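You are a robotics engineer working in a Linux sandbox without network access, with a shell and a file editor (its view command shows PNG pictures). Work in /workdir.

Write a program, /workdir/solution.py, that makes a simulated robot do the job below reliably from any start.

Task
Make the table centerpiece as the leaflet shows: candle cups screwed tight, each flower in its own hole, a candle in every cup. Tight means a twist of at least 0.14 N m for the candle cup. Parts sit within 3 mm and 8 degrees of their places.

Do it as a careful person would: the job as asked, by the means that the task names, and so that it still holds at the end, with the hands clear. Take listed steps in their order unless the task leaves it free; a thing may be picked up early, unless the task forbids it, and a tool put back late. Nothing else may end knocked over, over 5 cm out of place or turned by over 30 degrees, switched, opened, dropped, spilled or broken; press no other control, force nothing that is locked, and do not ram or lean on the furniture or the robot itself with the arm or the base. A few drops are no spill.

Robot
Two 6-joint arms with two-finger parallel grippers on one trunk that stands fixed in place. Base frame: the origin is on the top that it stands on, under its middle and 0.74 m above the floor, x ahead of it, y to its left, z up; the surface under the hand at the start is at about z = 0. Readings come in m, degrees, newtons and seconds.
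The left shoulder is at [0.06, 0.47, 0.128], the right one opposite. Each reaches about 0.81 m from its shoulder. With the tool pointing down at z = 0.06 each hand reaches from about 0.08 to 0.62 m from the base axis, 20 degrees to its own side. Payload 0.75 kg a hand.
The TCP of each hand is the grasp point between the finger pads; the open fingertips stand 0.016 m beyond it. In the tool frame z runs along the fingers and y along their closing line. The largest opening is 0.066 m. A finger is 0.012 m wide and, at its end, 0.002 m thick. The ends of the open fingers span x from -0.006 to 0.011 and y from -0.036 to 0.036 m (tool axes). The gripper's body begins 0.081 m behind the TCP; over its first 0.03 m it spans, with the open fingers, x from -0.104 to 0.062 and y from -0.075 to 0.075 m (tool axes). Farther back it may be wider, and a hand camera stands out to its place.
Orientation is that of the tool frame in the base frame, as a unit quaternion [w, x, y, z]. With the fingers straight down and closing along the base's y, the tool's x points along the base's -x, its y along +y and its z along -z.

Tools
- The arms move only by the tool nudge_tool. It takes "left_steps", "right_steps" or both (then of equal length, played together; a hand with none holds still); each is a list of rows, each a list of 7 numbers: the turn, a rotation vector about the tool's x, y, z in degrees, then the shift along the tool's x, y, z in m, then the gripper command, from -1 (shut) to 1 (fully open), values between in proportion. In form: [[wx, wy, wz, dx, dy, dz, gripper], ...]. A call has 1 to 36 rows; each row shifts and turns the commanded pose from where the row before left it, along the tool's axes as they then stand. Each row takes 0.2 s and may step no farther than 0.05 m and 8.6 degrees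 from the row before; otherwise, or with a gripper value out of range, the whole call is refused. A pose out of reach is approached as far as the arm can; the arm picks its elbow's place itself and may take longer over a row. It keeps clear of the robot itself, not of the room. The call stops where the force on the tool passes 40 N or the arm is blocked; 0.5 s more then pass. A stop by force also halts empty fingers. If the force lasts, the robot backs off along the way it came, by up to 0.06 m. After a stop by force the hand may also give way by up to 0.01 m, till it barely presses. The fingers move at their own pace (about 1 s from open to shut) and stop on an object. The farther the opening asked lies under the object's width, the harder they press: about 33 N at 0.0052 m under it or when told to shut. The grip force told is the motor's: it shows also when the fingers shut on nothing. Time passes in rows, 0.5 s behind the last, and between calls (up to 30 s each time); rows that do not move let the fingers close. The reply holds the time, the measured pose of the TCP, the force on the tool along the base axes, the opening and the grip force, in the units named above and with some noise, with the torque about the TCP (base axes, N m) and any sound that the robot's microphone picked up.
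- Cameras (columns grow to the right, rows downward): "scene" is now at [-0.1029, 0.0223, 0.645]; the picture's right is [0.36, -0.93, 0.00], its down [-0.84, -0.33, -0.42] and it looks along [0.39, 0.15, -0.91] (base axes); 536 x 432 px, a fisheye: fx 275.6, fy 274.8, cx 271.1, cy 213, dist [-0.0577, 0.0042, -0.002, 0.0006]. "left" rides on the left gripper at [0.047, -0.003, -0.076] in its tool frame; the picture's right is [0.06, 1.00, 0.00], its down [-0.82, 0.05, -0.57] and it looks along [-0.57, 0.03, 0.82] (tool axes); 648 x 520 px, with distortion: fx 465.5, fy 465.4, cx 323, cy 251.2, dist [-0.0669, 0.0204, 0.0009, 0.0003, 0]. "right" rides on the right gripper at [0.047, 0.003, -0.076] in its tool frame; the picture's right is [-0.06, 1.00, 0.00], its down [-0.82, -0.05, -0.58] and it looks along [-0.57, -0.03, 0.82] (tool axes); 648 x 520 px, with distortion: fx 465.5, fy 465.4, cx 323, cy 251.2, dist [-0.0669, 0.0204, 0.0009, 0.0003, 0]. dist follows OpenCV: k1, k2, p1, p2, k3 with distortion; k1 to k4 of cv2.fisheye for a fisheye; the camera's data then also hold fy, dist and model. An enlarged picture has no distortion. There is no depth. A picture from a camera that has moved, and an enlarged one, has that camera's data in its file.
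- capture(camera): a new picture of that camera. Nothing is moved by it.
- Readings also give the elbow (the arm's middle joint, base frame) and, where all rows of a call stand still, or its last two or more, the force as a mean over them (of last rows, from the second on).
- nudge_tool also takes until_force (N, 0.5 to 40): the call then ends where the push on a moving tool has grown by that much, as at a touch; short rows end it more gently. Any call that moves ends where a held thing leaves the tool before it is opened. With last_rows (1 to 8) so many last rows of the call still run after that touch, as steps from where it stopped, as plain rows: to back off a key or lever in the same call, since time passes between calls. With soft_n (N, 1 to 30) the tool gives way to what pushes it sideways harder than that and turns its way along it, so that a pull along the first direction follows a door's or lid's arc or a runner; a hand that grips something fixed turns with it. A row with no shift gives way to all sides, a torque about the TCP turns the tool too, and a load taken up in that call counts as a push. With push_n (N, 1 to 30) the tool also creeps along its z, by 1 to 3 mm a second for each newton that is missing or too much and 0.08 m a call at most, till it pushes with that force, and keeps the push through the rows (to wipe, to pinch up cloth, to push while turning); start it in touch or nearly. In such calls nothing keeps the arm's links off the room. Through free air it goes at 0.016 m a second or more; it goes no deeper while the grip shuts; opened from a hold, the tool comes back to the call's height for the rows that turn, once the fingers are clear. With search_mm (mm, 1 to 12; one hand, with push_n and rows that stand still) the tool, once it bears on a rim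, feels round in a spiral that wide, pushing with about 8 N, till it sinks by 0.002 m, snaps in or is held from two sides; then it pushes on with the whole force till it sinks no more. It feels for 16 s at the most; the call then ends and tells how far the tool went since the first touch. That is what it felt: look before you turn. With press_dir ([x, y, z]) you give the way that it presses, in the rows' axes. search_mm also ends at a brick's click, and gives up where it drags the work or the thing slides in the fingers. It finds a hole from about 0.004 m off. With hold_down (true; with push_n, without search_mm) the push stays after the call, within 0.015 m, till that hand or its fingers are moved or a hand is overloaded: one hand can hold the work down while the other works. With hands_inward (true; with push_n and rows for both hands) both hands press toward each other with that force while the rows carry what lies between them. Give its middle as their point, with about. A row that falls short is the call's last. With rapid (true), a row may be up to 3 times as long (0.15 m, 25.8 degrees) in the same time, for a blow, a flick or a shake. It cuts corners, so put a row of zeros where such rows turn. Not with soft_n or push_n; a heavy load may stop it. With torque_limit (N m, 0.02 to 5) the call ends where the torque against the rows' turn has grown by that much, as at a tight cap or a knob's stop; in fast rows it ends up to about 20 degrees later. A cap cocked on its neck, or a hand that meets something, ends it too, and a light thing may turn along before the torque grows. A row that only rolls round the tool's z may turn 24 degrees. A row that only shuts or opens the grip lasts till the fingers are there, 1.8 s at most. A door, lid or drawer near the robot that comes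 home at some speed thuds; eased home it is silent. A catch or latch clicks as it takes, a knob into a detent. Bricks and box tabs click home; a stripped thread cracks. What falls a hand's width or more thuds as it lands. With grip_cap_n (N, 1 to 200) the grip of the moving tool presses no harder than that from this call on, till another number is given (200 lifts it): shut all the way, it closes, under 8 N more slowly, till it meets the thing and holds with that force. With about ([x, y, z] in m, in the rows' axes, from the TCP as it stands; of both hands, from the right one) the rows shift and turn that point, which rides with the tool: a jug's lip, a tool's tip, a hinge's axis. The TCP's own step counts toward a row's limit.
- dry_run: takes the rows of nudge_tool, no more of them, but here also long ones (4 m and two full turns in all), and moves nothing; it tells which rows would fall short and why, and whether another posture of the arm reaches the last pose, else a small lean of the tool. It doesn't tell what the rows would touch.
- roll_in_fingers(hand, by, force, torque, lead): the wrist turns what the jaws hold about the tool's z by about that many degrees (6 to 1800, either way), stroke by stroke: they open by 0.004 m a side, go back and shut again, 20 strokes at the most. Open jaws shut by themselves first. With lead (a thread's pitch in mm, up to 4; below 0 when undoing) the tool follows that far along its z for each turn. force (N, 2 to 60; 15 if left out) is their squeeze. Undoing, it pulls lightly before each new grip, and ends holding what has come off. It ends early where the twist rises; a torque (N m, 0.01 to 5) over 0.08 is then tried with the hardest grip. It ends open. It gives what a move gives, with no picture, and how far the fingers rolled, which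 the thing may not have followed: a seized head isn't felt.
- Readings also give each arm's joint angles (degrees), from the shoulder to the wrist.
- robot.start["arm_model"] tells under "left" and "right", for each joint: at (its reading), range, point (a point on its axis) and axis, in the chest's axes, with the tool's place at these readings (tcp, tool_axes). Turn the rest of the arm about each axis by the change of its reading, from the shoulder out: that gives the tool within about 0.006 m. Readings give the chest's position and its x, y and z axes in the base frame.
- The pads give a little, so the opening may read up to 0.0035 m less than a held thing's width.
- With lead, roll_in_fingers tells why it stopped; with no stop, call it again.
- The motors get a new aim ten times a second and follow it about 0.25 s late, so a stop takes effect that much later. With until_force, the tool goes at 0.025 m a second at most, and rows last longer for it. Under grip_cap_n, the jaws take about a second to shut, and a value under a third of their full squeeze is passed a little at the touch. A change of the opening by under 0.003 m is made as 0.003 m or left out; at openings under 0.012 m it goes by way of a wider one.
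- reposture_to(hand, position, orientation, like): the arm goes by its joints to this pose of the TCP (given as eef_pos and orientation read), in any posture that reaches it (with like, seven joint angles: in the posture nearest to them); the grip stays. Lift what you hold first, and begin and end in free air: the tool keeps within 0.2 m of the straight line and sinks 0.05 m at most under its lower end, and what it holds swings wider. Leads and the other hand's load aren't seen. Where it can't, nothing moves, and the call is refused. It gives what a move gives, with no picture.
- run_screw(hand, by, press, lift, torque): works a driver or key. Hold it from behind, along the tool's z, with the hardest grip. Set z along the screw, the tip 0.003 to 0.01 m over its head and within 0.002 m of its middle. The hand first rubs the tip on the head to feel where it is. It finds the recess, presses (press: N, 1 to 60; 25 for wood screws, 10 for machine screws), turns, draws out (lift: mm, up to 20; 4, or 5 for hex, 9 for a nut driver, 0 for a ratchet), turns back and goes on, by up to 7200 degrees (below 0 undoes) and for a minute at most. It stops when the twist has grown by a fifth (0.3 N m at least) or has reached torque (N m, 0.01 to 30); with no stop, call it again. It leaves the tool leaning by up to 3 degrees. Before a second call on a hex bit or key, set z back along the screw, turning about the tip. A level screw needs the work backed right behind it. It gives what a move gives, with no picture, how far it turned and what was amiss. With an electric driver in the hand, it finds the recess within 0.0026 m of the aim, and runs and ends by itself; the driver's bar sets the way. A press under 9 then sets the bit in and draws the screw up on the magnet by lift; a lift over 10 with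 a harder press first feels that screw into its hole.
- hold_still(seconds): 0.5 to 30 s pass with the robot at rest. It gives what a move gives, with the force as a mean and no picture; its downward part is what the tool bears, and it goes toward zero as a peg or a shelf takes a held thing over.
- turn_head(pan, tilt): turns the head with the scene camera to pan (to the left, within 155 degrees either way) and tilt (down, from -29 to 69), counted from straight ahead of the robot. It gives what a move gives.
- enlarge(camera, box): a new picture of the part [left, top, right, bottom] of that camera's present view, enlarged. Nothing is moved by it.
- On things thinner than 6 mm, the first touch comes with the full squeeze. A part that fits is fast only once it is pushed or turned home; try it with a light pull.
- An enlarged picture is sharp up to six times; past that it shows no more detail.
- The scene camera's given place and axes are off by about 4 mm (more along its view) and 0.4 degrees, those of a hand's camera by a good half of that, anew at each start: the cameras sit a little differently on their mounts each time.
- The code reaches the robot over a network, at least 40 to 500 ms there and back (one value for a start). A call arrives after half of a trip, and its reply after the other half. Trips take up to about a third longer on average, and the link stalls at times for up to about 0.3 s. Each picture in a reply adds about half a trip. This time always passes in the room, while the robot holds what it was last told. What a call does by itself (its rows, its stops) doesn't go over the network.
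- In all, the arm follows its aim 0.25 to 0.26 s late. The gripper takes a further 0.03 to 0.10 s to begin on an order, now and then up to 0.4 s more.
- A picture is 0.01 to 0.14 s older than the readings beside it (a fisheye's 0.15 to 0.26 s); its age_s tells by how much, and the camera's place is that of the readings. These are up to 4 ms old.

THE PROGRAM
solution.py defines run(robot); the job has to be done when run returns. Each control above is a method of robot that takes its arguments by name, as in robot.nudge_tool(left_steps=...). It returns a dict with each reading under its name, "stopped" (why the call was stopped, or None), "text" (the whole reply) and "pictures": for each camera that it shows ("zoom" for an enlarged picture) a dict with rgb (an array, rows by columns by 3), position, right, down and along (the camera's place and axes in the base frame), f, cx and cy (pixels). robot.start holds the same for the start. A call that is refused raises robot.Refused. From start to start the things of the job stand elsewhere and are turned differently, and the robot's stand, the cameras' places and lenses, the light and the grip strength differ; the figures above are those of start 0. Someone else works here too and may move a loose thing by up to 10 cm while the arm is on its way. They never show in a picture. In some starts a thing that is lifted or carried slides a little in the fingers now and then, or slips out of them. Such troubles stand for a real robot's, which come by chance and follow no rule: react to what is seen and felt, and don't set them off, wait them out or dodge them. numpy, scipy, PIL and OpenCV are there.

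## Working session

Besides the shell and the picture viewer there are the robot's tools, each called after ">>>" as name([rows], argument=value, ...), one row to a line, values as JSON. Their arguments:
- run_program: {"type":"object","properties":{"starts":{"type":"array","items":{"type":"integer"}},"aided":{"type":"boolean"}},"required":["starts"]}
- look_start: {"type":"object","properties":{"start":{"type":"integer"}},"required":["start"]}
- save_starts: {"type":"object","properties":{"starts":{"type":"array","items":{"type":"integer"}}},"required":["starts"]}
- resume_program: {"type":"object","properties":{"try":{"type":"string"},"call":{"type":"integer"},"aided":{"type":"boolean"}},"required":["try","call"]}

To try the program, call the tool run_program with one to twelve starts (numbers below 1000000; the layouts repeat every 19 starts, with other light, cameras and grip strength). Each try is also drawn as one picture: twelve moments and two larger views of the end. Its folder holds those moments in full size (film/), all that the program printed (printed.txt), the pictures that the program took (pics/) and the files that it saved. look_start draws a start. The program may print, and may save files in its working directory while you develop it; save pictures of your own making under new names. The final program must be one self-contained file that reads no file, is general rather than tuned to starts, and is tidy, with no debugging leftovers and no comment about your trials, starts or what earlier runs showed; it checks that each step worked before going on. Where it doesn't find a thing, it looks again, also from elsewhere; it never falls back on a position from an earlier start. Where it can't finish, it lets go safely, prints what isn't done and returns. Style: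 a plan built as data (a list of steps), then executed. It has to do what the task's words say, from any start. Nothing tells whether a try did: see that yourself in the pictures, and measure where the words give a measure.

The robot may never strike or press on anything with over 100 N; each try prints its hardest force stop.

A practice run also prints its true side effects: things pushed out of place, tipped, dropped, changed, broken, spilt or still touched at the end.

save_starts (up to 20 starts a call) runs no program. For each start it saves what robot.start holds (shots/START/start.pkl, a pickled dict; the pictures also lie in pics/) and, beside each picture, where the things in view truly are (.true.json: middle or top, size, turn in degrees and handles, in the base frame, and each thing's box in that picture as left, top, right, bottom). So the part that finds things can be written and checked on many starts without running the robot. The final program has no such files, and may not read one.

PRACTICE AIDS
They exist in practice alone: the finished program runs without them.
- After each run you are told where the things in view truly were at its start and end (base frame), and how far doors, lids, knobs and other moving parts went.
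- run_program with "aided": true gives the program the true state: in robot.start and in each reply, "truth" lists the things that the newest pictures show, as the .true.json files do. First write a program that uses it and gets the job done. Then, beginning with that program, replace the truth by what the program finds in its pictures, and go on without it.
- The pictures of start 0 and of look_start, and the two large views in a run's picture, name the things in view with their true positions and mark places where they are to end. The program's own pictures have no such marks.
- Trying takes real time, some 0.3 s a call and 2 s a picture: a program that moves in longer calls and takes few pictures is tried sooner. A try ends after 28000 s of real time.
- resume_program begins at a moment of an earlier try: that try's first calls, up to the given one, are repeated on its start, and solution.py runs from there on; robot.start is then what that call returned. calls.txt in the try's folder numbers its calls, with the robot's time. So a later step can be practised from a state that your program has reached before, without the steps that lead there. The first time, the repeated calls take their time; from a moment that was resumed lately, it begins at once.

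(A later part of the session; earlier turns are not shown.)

```bash
cd /workdir; ls; wc -l src/*.py; cat src/10_geometry.py src/20_arm.py
```

```text
build.py
cpcal.sh
dev
lg.sh
mont.py
pics
runs
shots
solution.py
src
start0
sub.py
v
    97 src/10_geometry.py
   178 src/20_arm.py
   116 src/30_picture.py
   144 src/40_planter.py
    88 src/45_things.py
   257 src/50_seeing.py
   275 src/60_motion.py
   188 src/70_survey.py
   280 src/80_handling.py
   249 src/85_fitting.py
   102 src/90_plan.py
  1974 total
"""Builds the table centerpiece with two arms.

The leaflet's steps are a list (PLAN) that is worked off in order. The robot first
calibrates both arms and all cameras on the planter. It then finds each part in its
pictures, picks it up, passes it from hand to hand until it is held the right way for
its seat, measures it in the fingers, fits it, and looks whether it sits.
"""
import copy
import itertools
from contextlib import suppress
from dataclasses import dataclass
from functools import cache, cached_property
from types import SimpleNamespace

import cv2
import numpy as np
from scipy.optimize import least_squares
from scipy.spatial.transform import Rotation

DEG = np.pi / 180
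MM = 0.001
UP = np.array([0.0, 0.0, 1.0])


class Setback(Exception):
    """A step did not work out; it may be tried again after a new look."""


# ---------------------------------------------------------------- poses (4 x 4, also in stacks)

def turn(axis, angle):
    angle = np.asarray(angle, float)
    pose = np.zeros(angle.shape + (4, 4)) + np.eye(4)
    i, j = (axis + 1) % 3, (axis + 2) % 3
    pose[..., i, i] = pose[..., j, j] = np.cos(angle)
    pose[..., j, i], pose[..., i, j] = np.sin(angle), -np.sin(angle)
    return pose


def shift(vector):
    vector = np.asarray(vector, float)
    pose = np.zeros(vector.shape[:-1] + (4, 4)) + np.eye(4)
    pose[..., :3, 3] = vector
    return pose


def invert(pose):
    back = np.zeros_like(pose) + np.eye(4)
    back[..., :3, :3] = np.swapaxes(pose[..., :3, :3], -1, -2)
    back[..., :3, 3] = -(back[..., :3, :3] @ pose[..., :3, 3:])[..., 0]
    return back


def carry(pose, points):
    """Points (one, or rows of them) from the pose's axes into the outer ones."""
    points = np.asarray(points, float)
    origin = pose[..., :3, 3] if points.ndim == 1 else pose[..., None, :3, 3]
    return points @ np.swapaxes(pose[..., :3, :3], -1, -2) + origin


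def to_vector(pose):
    return np.concatenate([Rotation.from_matrix(pose[..., :3, :3]).as_rotvec(), pose[..., :3, 3]], -1)


def from_vector(vector):
    pose = shift(vector[..., 3:])
    pose[..., :3, :3] = Rotation.from_rotvec(vector[..., :3]).as_matrix()
    return pose


def length(vector):
    return np.linalg.norm(vector, axis=-1)


def unit(vector):
    return vector / (length(vector)[..., None] + 1e-12)


def angle_between(a, b):
    return np.arccos(np.clip(np.sum(unit(a) * unit(b), -1), -1, 1))


def along(origin, axis):
    """A pose at the origin whose z runs along the axis."""
    axis = unit(np.asarray(axis, float))
    heading, lean = np.arctan2(axis[..., 1], axis[..., 0]), np.arccos(np.clip(axis[..., 2], -1, 1))
    return shift(origin) @ turn(2, heading) @ turn(1, lean) @ turn(2, -heading)


def mesh(*values):
    """All combinations of the values, as one flat array for each."""
    return [grid.ravel() for grid in np.meshgrid(*values, indexing="ij")]


def corners(centre, half):
    return centre + np.stack(mesh(*[(-1, 1)] * 3), 1) * half


# ---------------------------------------------------------------- the arms

FULL_OPENING = 0.066
FINGER_BALLS = MM * np.array(  # x, z and radius; they touch the finger's inner face
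    [(x, z, radius) for z, radius, xs in [
        (14.3, 1.7, (-2, 2.5, 7)), (8, 2.7, (-4, 2, 8)), (0, 4.3, (-6, 1.5, 9)), (-10, 6.3, (-8, 10)),
        (-22, 8.8, (-11, 11)), (-36, 11.6, (-14, 13)), (-50, 14.5, (-17, 14)), (-66, 16, (-8, 8))] for x in xs])
PALM_BALLS = MM * np.array(  # x, y, z and radius: rail, camera, motor, bracket, wrist
    [(-6, y, -91, 25) for y in (-62, -37, -12, 12, 37, 62)]
    + [(50, 0, -85, 17), (30, 0, -88, 14), (-12, 0, -120, 32), (-58, 0, -122, 27), (-92, 0, -118, 35),
       (0, 0, -155, 40), (0, 0, -200, 42)])
HAND_BALLS = 2 * len(FINGER_BALLS) + len(PALM_BALLS)
ARM_DOUBT = np.array(  # how far the joint readings, the camera's mount and the arm's base may be off
    [1.8 * DEG] * 6 + [0.25 * DEG] * 3 + [1.5 * MM] * 3 + [0.35 * DEG] * 3 + [2.5 * MM] * 3)
USUAL_LAG = DEG * np.array([  # command minus reading by joint: plain, by direction, by reach, by both
    [0.0, -0.8, -0.5, 0.0, 0.0, 0.0], [0.15, 0.9, 0.5, 0.2, 0.25, 0.15],
    [0.0, -0.4, 0.0, 0.0, 0.0, 0.0], [0.0, 0.4, 0.0, 0.0, 0.0, 0.0]])
SURE_PLAY = np.array([0.45, 0.9, 0.8, 0.3, 0.6, 0.4])  # the share of that lag that a short step has to take up
SLIP = DEG * np.array([0.06, 0.12, 0.2, 0.1, 0.15, 0.1])  # how far a short step may go wrong


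def hand_balls(opening):
    """Balls (x, y, z, radius in the tool's axes) that fill the hand."""
    x, z, radius = FINGER_BALLS.T
    fingers = [np.stack([x, side * (opening / 2 + radius), z, radius], 1) for side in (1, -1)]
    return np.concatenate(fingers + [PALM_BALLS])


def place_balls(pose, balls):
    centres = carry(pose, balls[:, :3])
    return np.concatenate([centres, np.broadcast_to(balls[:, 3:], centres.shape[:-1] + (1,))], -1)


class Arm:
    """Kinematics, calibration and state of one arm. Joints q and poses are the true ones."""

    def __init__(self, side, start):
        model = start["arm_model"][side]
        used = [0, 1, 3, 4, 5, 6]
        shoulder, elbow, wrist = (np.array(model["point"][i]) for i in (1, 3, 5))
        axes, tcp = np.array(model["axis"]), np.array(model["tcp"])
        self.side, self.used = side, used
        self.signs = np.sign([axes[0, 2], 1, 1, axes[4] @ (wrist - elbow), 1, axes[6] @ (tcp - wrist)])
        self.shoulder = shoulder + [0, 0, start["chest position"][2]]
        self.upper, self.fore, self.hand = length(elbow - shoulder), length(wrist - elbow), length(tcp - wrist)
        self.crook = model["at"][3] * DEG - angle_between(elbow - shoulder, wrist - elbow)
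        self.low, self.high = (np.array(model["range"])[used] * DEG + [8 * DEG, -8 * DEG]).T
        self.low[2], self.low[4] = self.crook + 16 * DEG, 14 * DEG
        self.set_errors(np.zeros(len(ARM_DOUBT)))
        self.read(start)
        self.lens = start["pictures"][side]
        self.mount = invert(self.told) @ camera_pose(self.lens)
        self.aim, self.aim_known = self.told, False
        self.lag_sums = [np.eye(4) * np.ones((6, 1, 1)), USUAL_LAG.T.copy()]
        self.grip = 1.0
        self.held = self.hold = self.pattern = None
        self.hold_is_sure = False

    def read(self, reply):
        w, x, y, z = reply[self.side + "_orientation"]
        self.told = shift(reply[self.side + "_eef_pos"])
        self.told[:3, :3] = Rotation.from_quat([x, y, z, w]).as_matrix()
        self.told_q = np.array(reply[self.side + "_joint angles"])[self.used] * self.signs * DEG
        self.opening = reply[self.side + "_gripper_width"]
        self.force = np.array(reply.get(self.side + "_mean force", reply[self.side + "_force"]))
        self.torque = np.array(reply[self.side + "_ft_torque"])

    def set_errors(self, errors):
        self.errors, self.offset = errors, errors[:6]
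        self.mount_error, self.base = from_vector(errors[6:12]), shift(self.shoulder) @ from_vector(errors[12:])
        self.told_to_true = self.base @ shift(-self.shoulder)

    def corrected(self, told, told_q):
        return self.told_to_true @ told @ invert(self.tool(told_q)) @ self.tool(told_q + self.offset)

    @property
    def pose(self):
        return self.corrected(self.told, self.told_q)

    @property
    def q(self):
        return self.joints_at(self.pose, self.told_q + self.offset)

    @property
    def eye(self):
        """The hand camera in the tool's axes."""
        return self.mount @ self.mount_error

    def links(self, q):
        upper = self.base @ turn(2, q[..., 0]) @ turn(1, q[..., 1] + self.crook)
        fore = upper @ shift(UP * self.upper) @ turn(1, q[..., 2] - self.crook)
        wrist = fore @ shift(UP * self.fore) @ turn(2, q[..., 3]) @ turn(1, q[..., 4]) @ turn(2, q[..., 5])
        return upper, fore, wrist @ shift(UP * self.hand)

    def tool(self, q):
        return self.links(q)[2]

    def solve(self, pose):
        """Joints for tool poses (elbow up, wrist not flipped), and whether they are within range."""
        pose = invert(self.base) @ pose
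        wrist = pose[..., :3, 3] - self.hand * pose[..., :3, 2]
        cosine = (length(wrist) ** 2 - self.upper ** 2 - self.fore ** 2) / (2 * self.upper * self.fore)
        bend = np.arccos(np.clip(cosine, -1, 1))
        swing = np.arctan2(wrist[..., 1], wrist[..., 0])
        lean = (np.arctan2(length(wrist[..., :2]), wrist[..., 2])
                - np.arctan2(self.fore * np.sin(bend), self.upper + self.fore * np.cos(bend)))
        rest = turn(1, -lean - bend) @ turn(2, -swing) @ pose
        q = np.stack([swing, lean - self.crook, bend + self.crook, np.arctan2(rest[..., 1, 2], rest[..., 0, 2]),
                      np.arccos(np.clip(rest[..., 2, 2], -1, 1)), np.arctan2(rest[..., 2, 1], -rest[..., 2, 0])], -1)
        return q, self.allows(q)

    def allows(self, q):
        return ((q > self.low) & (q < self.high)).all(-1)

    def joints_at(self, pose, near):
        q = self.solve(pose)[0]
        q = near + (q - near + np.pi) % (2 * np.pi) - np.pi
        return q if np.abs(q - near).max() < 15 * DEG else near

    def strain(self, q):
        """0 in an easy posture, growing to about 1 for each joint at its limit."""
        room = np.minimum(q - self.low, self.high - q) / (DEG * np.array([15, 15, 20, 30, 15, 20]))
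        return (np.clip(1 - room, 0, 1) ** 2).sum(-1)

    def balls(self, q, opening=None, load=None):
        """Balls that fill hand, load and links. Without an opening: the hand and its load as they are."""
        if opening is None:
            opening = self.opening
            load = None if self.held is None else place_balls(self.hold, self.held.shape.balls)
        hand = hand_balls(opening) if load is None else np.concatenate([hand_balls(opening), load])
        upper, fore, tool = self.links(q)
        fore_balls = np.array([(0, 0, z, 0.045) for z in np.linspace(0, self.fore - 0.05, 6)])
        upper_balls = np.array([(0, 0, z, 0.045) for z in np.linspace(0.14, self.upper - 0.055, 3)])
        return np.concatenate([place_balls(tool, hand), place_balls(fore, fore_balls),
                               place_balls(upper, upper_balls)], -2)

    def lag_terms(self, q, heading):
        reach = length(self.links(q)[1][..., :2, 2] * self.fore + self.links(q)[1][..., :2, 3] - self.shoulder[:2])
        reach = np.broadcast_to((reach[..., None] - 0.35) / 0.2, np.shape(heading))
        return np.stack([np.ones_like(reach), heading, reach, heading * reach], -1)

    def expected_lag(self, q, heading):
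        """How far friction keeps each joint behind its command while it moves in that direction."""
        weights = np.linalg.solve(self.lag_sums[0], self.lag_sums[1][..., None])[..., 0]
        return (self.lag_terms(q, heading) * weights).sum(-1)

    def lag(self):
        aimed, reached = (self.joints_at(self.told_to_true @ pose, self.told_q) for pose in (self.aim, self.told))
        return aimed - reached

    def aims_for(self, q, lead):
        return invert(self.told_to_true) @ self.tool(q - self.offset + lead)

    def resting_aim(self):
        """The command under which the arm stays where it is and presses on nothing."""
        return self.aims_for(self.q, self.expected_lag(self.q, np.zeros(6)))

    def learn_lag(self, heading, moved):
        terms = self.lag_terms(self.q, heading) * moved[:, None]
        self.lag_sums[0] += terms[:, :, None] * terms[:, None, :]
        self.lag_sums[1] += terms * self.lag()[:, None]

    def fine_step(self, point, weights, miss, tilt):
        """The joint step that best removes a small miss. Joints that stick and slip rest where they can."""
        q, lag = self.q, self.lag()
        tool, nudged = self.tool(q), self.tool(q + 1e-4 * np.eye(6))
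        effect = np.concatenate([weights @ (carry(nudged, point) - carry(tool, point)).T,
                                 to_vector(nudged @ invert(tool))[:, :3].T / (2.2 * DEG)]) / 1e-4
        wanted = np.concatenate([weights @ miss, tilt / (2.2 * DEG)])
        moving = np.stack(mesh(*[(0, 1)] * 6), 1)
        parts = effect * moving[:, None, :]
        turned = np.swapaxes(parts, 1, 2)
        steps = np.linalg.solve(turned @ parts + np.eye(6) / (5 * DEG) ** 2, (turned @ wanted)[..., None])[..., 0]
        play = np.maximum(np.sign(steps) * (self.expected_lag(q, np.sign(steps) * SURE_PLAY) - lag), 0)
        doubt = (SLIP * moving + 0.15 * play) * length(effect.T)
        return steps[np.argmin(length(steps @ effect.T - wanted) ** 2 + 0.5 * length(doubt) ** 2)]
```

```bash
cd /workdir; cat src/60_motion.py
```

```text
# ---------------------------------------------------------------- room to move

def box_gap(pose, half, balls):
    outside = np.abs(carry(invert(pose), balls[..., :3])) - half
    return length(np.maximum(outside, 0)) + np.minimum(outside.max(-1), 0) - balls[..., 3]


def ball_gap(balls, others):
    """For each of the balls, the gap to the nearest of the others."""
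    a, b = balls[..., :3], others[..., :3]
    square = (a * a).sum(-1)[..., None] + (b * b).sum(-1)[..., None, :] - 2 * a @ np.swapaxes(b, -1, -2)
    return (np.sqrt(np.maximum(square, 0)) - others[..., None, :, 3]).min(-1) - balls[..., 3]


class Room:
    """What the arms have to keep clear of."""

    def __init__(self, arms):
        self.posts = [((0, 0), 0.052, 0.12), ((-0.01, 0), 0.04, 0.6), ((-0.05, 0), 0.1, (0.56, 0.8))]
        self.own_boxes = []
        for arm in arms:
            self.posts += [(arm.shoulder[:2], 0.11, 0.014), (arm.shoulder[:2], 0.068, 0.1),
                           (arm.shoulder[:2], 0.045, 0.17)]
            self.own_boxes.append((shift([arm.shoulder[0] - 0.13, arm.shoulder[1], 0]), np.array([0.07, 0.045, 0.085])))
        self.unknown = [(shift([0.4, 0, 0]), np.array([0.4, 0.7, 0.14])), (shift([0.75, 0, 0]), np.array([0.19, 0.4, 0.32]))]
        self.racks, self.leaflet = [], []
        self.planter = None
        self.things = []

    def blocks(self):
        """The boxes of the racks and the planter; each has its middle on the table."""
        planter = [] if self.planter is None else [(self.planter.pose @ shift(-UP * MOSS_HEIGHT), np.append(PLANTER_HALF, MOSS_HEIGHT))]
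        return self.racks + planter

    def gaps(self, balls, without=(), floor=0.0, extra=None):
        """For each ball, the gap to the nearest surface."""
        x, y, z, radius = np.moveaxis(balls, -1, 0)
        gap = np.minimum(z - floor, np.minimum(0.78 - x, 0.7 - np.abs(y))) - radius
        for (centre_x, centre_y), width, height in self.posts:
            bottom, top = height if isinstance(height, tuple) else (-1, height)
            side, end = np.hypot(x - centre_x, y - centre_y) - width, np.maximum(z - top, bottom - z)
            outside = np.hypot(np.maximum(side, 0), np.maximum(end, 0)) + np.minimum(np.maximum(side, end), 0)
            gap = np.minimum(gap, outside - radius)
        for pose, half in self.own_boxes + self.unknown + self.leaflet + self.blocks():
            gap = np.minimum(gap, box_gap(pose, half, balls))
        others = [thing.balls() for thing in self.things if not thing.holder and thing not in without]
        others = np.concatenate(others + [np.zeros((0, 4)) if extra is None else extra])
        low, high = balls[..., :3].reshape(-1, 3).min(0), balls[..., :3].reshape(-1, 3).max(0)
        others = others[((others[:, :3] > low - 0.13) & (others[:, :3] < high + 0.13)).all(1)]
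        return np.minimum(gap, ball_gap(balls, others)) if len(others) else gap

    def ground(self, points):
        """The height of the surface under the points."""
        height = np.zeros(len(points))
        for pose, half in self.blocks():
            height[(np.abs(carry(invert(pose), points)[:, :2]) < half[:2]).all(1)] = half[2]
        return height

    def is_stud(self, picture, pixel):
        return length(carry(self.planter.pose, STUDS) - picture.at_height(pixel, MOSS_HEIGHT)).min() < 0.012

    def is_wall(self, picture, pixel, colour):
        """Whether the colour at the pixel is that of the planter's wall or its bow."""
        spots = carry(invert(self.planter.pose), picture.at_height(pixel, np.arange(0, MOSS_HEIGHT + 0.001, 0.003)[:, None]))
        wall = np.abs((np.abs(spots[:, :2]) - PLANTER_HALF).max(1)) < 0.004
        return (wall & ((colour == "wax") | (colour == "pink") & (np.abs(spots[:, 0]) < 0.03) & (spots[:, 1] < 0))).any()

    def in_sight(self, origins, points, without=()):
        """By how much the lines from the points toward the origins miss everything."""
        steps = points[..., None, :] + unit(origins - points)[..., None, :] * np.arange(0.024, 0.2, 0.012)[:, None]
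        return self.gaps(np.concatenate([steps, 0 * steps[..., :1]], -1), without).min(-1)


# ---------------------------------------------------------------- moving and looking

class Body:
    """The robot's controls: moves that keep clear of the room, and pictures with true poses."""

    def __init__(self, robot):
        self.robot = robot
        self.arms = [Arm(side, robot.start) for side in ("left", "right")]
        self.room = Room(self.arms)
        self.scene_lens = robot.start["pictures"]["scene"]
        self.scene_error = np.eye(4)
        self.chance = np.random.default_rng(0)
        self.sought = []  # where parts have been gone for; a place that failed is tried again last
        self.pushed = []  # where racks or the planter stood when they were pushed
        self.whim = 0.0  # how much worse than the best a choice may be; it grows while tries fail

    def other(self, arm):
        return self.arms[arm is self.arms[0]]

    def call(self, control, **arguments):
        try:
            reply = getattr(self.robot, control)(**arguments)
        except self.robot.Refused as refusal:
            raise Setback(f"{control} was refused: {refusal}") from None
        if "left_eef_pos" in reply:
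            for arm in self.arms:
                arm.read(reply)
        return reply

    def turn_head(self, pan, tilt):
        self.call("turn_head", pan=pan, tilt=tilt)
        self.scene_lens = self.call("capture", camera="scene")["pictures"]["scene"]

    def picture(self, arm=None, points=None):
        """A picture of the points (else of the whole view) by that arm's camera (else by the head's)."""
        lens = self.scene_lens if arm is None else arm.lens
        pose = camera_pose(lens) @ self.scene_error if arm is None else arm.pose @ arm.eye
        box = [0, 0, *lens["rgb"].shape[1::-1]] if points is None else lens_box(lens, pose, points)
        data = self.call("enlarge", camera="scene" if arm is None else arm.side, box=box)["pictures"]["zoom"]
        if arm is None:
            return Picture(data, camera_pose(data) @ self.scene_error)
        arm.told = camera_pose(data) @ invert(arm.mount)
        return Picture(data, arm.pose @ arm.eye)

    def reset_aim(self, arm):
        """Makes the commanded pose known again; rows only count from it."""
        aim, like = arm.resting_aim(), np.insert(arm.told_q * arm.signs / DEG, 2, 0)
        x, y, z, w = Rotation.from_matrix(aim[:3, :3]).as_quat()
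        try:
            reply = self.call("reposture_to", hand=arm.side, position=aim[:3, 3].tolist(),
                              orientation=[float(w), float(x), float(y), float(z)], like=like.tolist())
        except Setback:
            return
        arm.aim, arm.aim_known = aim, not reply["stopped"]

    def send(self, arm, aims, **options):
        """Commands these poses one after the other; gives why the robot stopped, if it did."""
        rows, last = [], arm.aim
        for aim in aims:
            step = to_vector(invert(last) @ aim)
            count = int(max(length(step[:3]) / (8.5 * DEG), length(step[3:]) / 0.049)) + 1
            for part in last @ from_vector(step * np.arange(1, count + 1)[:, None] / count):
                step = to_vector(invert(last) @ part)
                rows.append(([*(step[:3] / DEG).tolist(), *step[3:].tolist(), arm.grip], part))
                last = part
        for first in range(0, len(rows), 36):
            chunk = rows[first:first + 36]
            reply = self.call("nudge_tool", **{arm.side + "_steps": [row for row, _ in chunk]}, **options)
            arm.aim = chunk[-1][1]
            miss = to_vector(invert(arm.told) @ arm.aim)
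            if reply["stopped"] or length(miss[:3]) > 12 * DEG or length(miss[3:]) > 0.07:
                arm.aim, arm.aim_known = arm.told, False
                return reply["stopped"] or "the arm fell short of its aim"
        return None

    def follow(self, arm, path, far=False, **options):
        """Takes the joints along the path, leading each by the lag of its friction."""
        if not arm.aim_known:
            self.reset_aim(arm)
        steps = np.diff(path, axis=0, prepend=arm.q[None])
        leads, lead, heading, run = [], arm.lag(), np.zeros(6), np.zeros(6)
        for q, step in zip(path, steps):
            new = np.where(np.abs(step) > 0.01 * DEG, np.sign(step), heading)
            run, heading = np.where(new == heading, run, 0) + np.abs(step), new
            edge = arm.expected_lag(q, heading * (1 if far else SURE_PLAY))
            lead = np.where((heading * (edge - lead) > 0) | (run > 4 * DEG), edge, lead)
            leads.append(lead)
        aims = arm.aims_for(path, np.array(leads))
        stopped = self.send(arm, aims if len(aims) == 1 else [*aims, aims[-1], aims[-1]], **options)
        if stopped:
            raise Setback(stopped)
        if arm.aim_known and far:
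            arm.learn_lag(heading, run > 2.5 * DEG)

    def set_grip(self, arm, opening, force=200):
        arm.grip = float(np.clip(2 * opening / FULL_OPENING - 1, -1, 1))
        self.send(arm, [arm.aim], grip_cap_n=force)

    def clearance(self, arm, q, opening=None, load=None, without=(), floor=0.0, alone=False):
        """The arm's least gap to the room and (unless alone) to the other arm as it stands."""
        other = self.other(arm)
        extra = None if alone else other.balls(other.q)
        return self.room.gaps(arm.balls(q, opening, load), without, floor, extra).min(-1)

    def leg(self, arm, start, end, step=0.04):
        """Joints along a straight line between two postures, a row apart."""
        poses = arm.tool(np.linspace(start, end, 13))
        moves = to_vector(invert(poses[:-1]) @ poses[1:])
        rows = max(length(moves[:, :3]).max() / (7.5 * DEG), length(moves[:, 3:]).max() / step)
        return np.linspace(start, end, int(12 * rows) + 2)[1:]

    def route(self, arm, goal):
        """Postures to pass on a clear way to the goal, or None."""
        start, floor = arm.q, 0.05
        ends = np.array([start, goal])
        end_gaps, end_points = self.clearance(arm, ends, floor=floor), arm.tool(ends)[:, :3, 3]

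        def free(a, b):
            q = np.linspace(a, b, int(np.abs((b - a) * [3, 3, 2, 1.5, 1.5, 1]).max() / (5 * DEG)) + 3)
            away = length(arm.tool(q)[:, None, :3, 3] - end_points)
            need = np.minimum((end_gaps - 0.003 + 0.25 * away).min(1), 0.022)
            return all((self.clearance(arm, q[part], floor=floor) >= need[part]).all()
                       for part in (slice(2, None, 5), slice(None)) if len(q[part]))

        if free(start, goal):
            return [goal]
        raised = []
        for q in ends:
            lifted, ok = arm.solve(shift(UP * np.array([0.05, 0.1, 0.16])[:, None]) @ arm.tool(q))
            backed = q + np.array([8, 16, 28])[:, None] * DEG * np.array([0, -1, 0.3, 0, 0, 0])
            ways = [way for way in (*lifted[ok], *backed[arm.allows(backed)]) if np.abs(way - q).max() < 60 * DEG]
            raised.append([q] + [way for way in ways if free(q, way)])
        pairs = sorted(itertools.product(*raised), key=lambda pair: travel(start, pair[0]) + travel(pair[1], goal))
        for a, b in pairs[1:16]:
            if free(a, b):
                return [a, b, goal]
        for spread in (15, 30, 50):
            vias = start + self.chance.uniform(0, 1, (150, 6)) * (goal - start)
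            vias += self.chance.normal([0, -0.7, 0, 0, 0, 0], 1, (150, 6)) * spread * DEG
            vias = vias[arm.allows(vias)]
            vias = vias[self.clearance(arm, vias, floor=floor) > 0.03] if len(vias) else vias
            for via in sorted(vias, key=lambda q: travel(start, q) + travel(q, goal))[:25]:
                a = next((q for q in raised[0] if free(q, via)), None)
                b = None if a is None else next((q for q in raised[1] if free(via, q)), None)
                if b is not None:
                    return [a, via, b, goal]
        return None

    def go(self, arm, goal):
        """Moves through free air to a posture."""
        stops = self.route(arm, goal)
        if stops is None:
            raise Setback("no clear way for the " + arm.side + " arm")
        legs = [self.leg(arm, a, b) for a, b in zip([arm.q] + stops, stops) if np.abs(a - b).max() > 0.01 * DEG]
        if legs:
            self.follow(arm, np.concatenate([np.concatenate([leg, leg[-1:]]) for leg in legs])[:-1], far=True)

    def trace(self, arm, poses, **options):
        """Moves the tool through poses that lie close together."""
        path = np.unwrap([arm.q, *arm.solve(poses)[0]], axis=0)
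        if np.abs(np.diff(path, axis=0)).max() > 30 * DEG:
            raise Setback("the " + arm.side + " arm cannot follow that line")
        self.follow(arm, path[1:], **options)

    def slide(self, arm, pose, step=0.012):
        """Moves the tool along a straight line to a pose close by."""
        move = to_vector(invert(arm.pose) @ pose)
        count = int(max(length(move[3:]) / step, length(move[:3]) / (6 * DEG))) + 1
        self.trace(arm, arm.pose @ from_vector(move * np.arange(1, count + 1)[:, None] / count))

    def settle(self, arm, pose, point=(0, 0, 0), across=0.9 * MM, lengthwise=1.5 * MM, axis=UP, tries=8):
        """Brings a point of the tool exactly to where it lies in that pose; gives whether it got there."""
        weights = np.eye(3) / across + np.outer(axis, axis) * (1 / lengthwise - 1 / across)
        for attempt in range(tries + 1):
            miss, tilt = carry(pose, point) - carry(arm.pose, point), to_vector(pose @ invert(arm.pose))[:3]
            if length(weights @ miss) < 1 and length(tilt) < 2.2 * DEG:
                return True
            if attempt < tries:
                self.follow(arm, (arm.q + arm.fine_step(point, weights, miss, tilt))[None])
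        return False

    def park(self, arm):
        """Takes the arm to the side, out of the head's view of the table and the other arm's way."""
        home = arm.solve(shift([arm.shoulder[0] + 0.2, arm.shoulder[1], 0.3]) @ turn(1, np.pi))[0]
        home[5] = np.clip(arm.q[5], -40 * DEG, 40 * DEG)
        if np.abs(arm.q - home)[:5].max() > 6 * DEG:
            self.go(arm, home)

    def viewpoints(self, arm, point, distances, leans):
        """Postures from which the hand camera looks at the point past its fingers, with the camera's places."""
        distance, lean, heading, roll = mesh(distances, leans, np.arange(0, 360, 30) * DEG, np.arange(0, 360, 30) * DEG)
        camera = (shift(point) @ turn(2, heading) @ turn(1, np.pi - lean) @ turn(2, roll)
                  @ shift(-UP * distance[:, None]) @ turn(0, -8 * DEG))
        q, ok = arm.solve(camera @ invert(arm.eye))
        return q[ok], camera[ok, :3, 3]


def travel(start, end):
    """A measure of the time that a move between two postures takes."""
    return length((end - start) * [1.6, 1.6, 1.2, 1, 1, 0.8])
```

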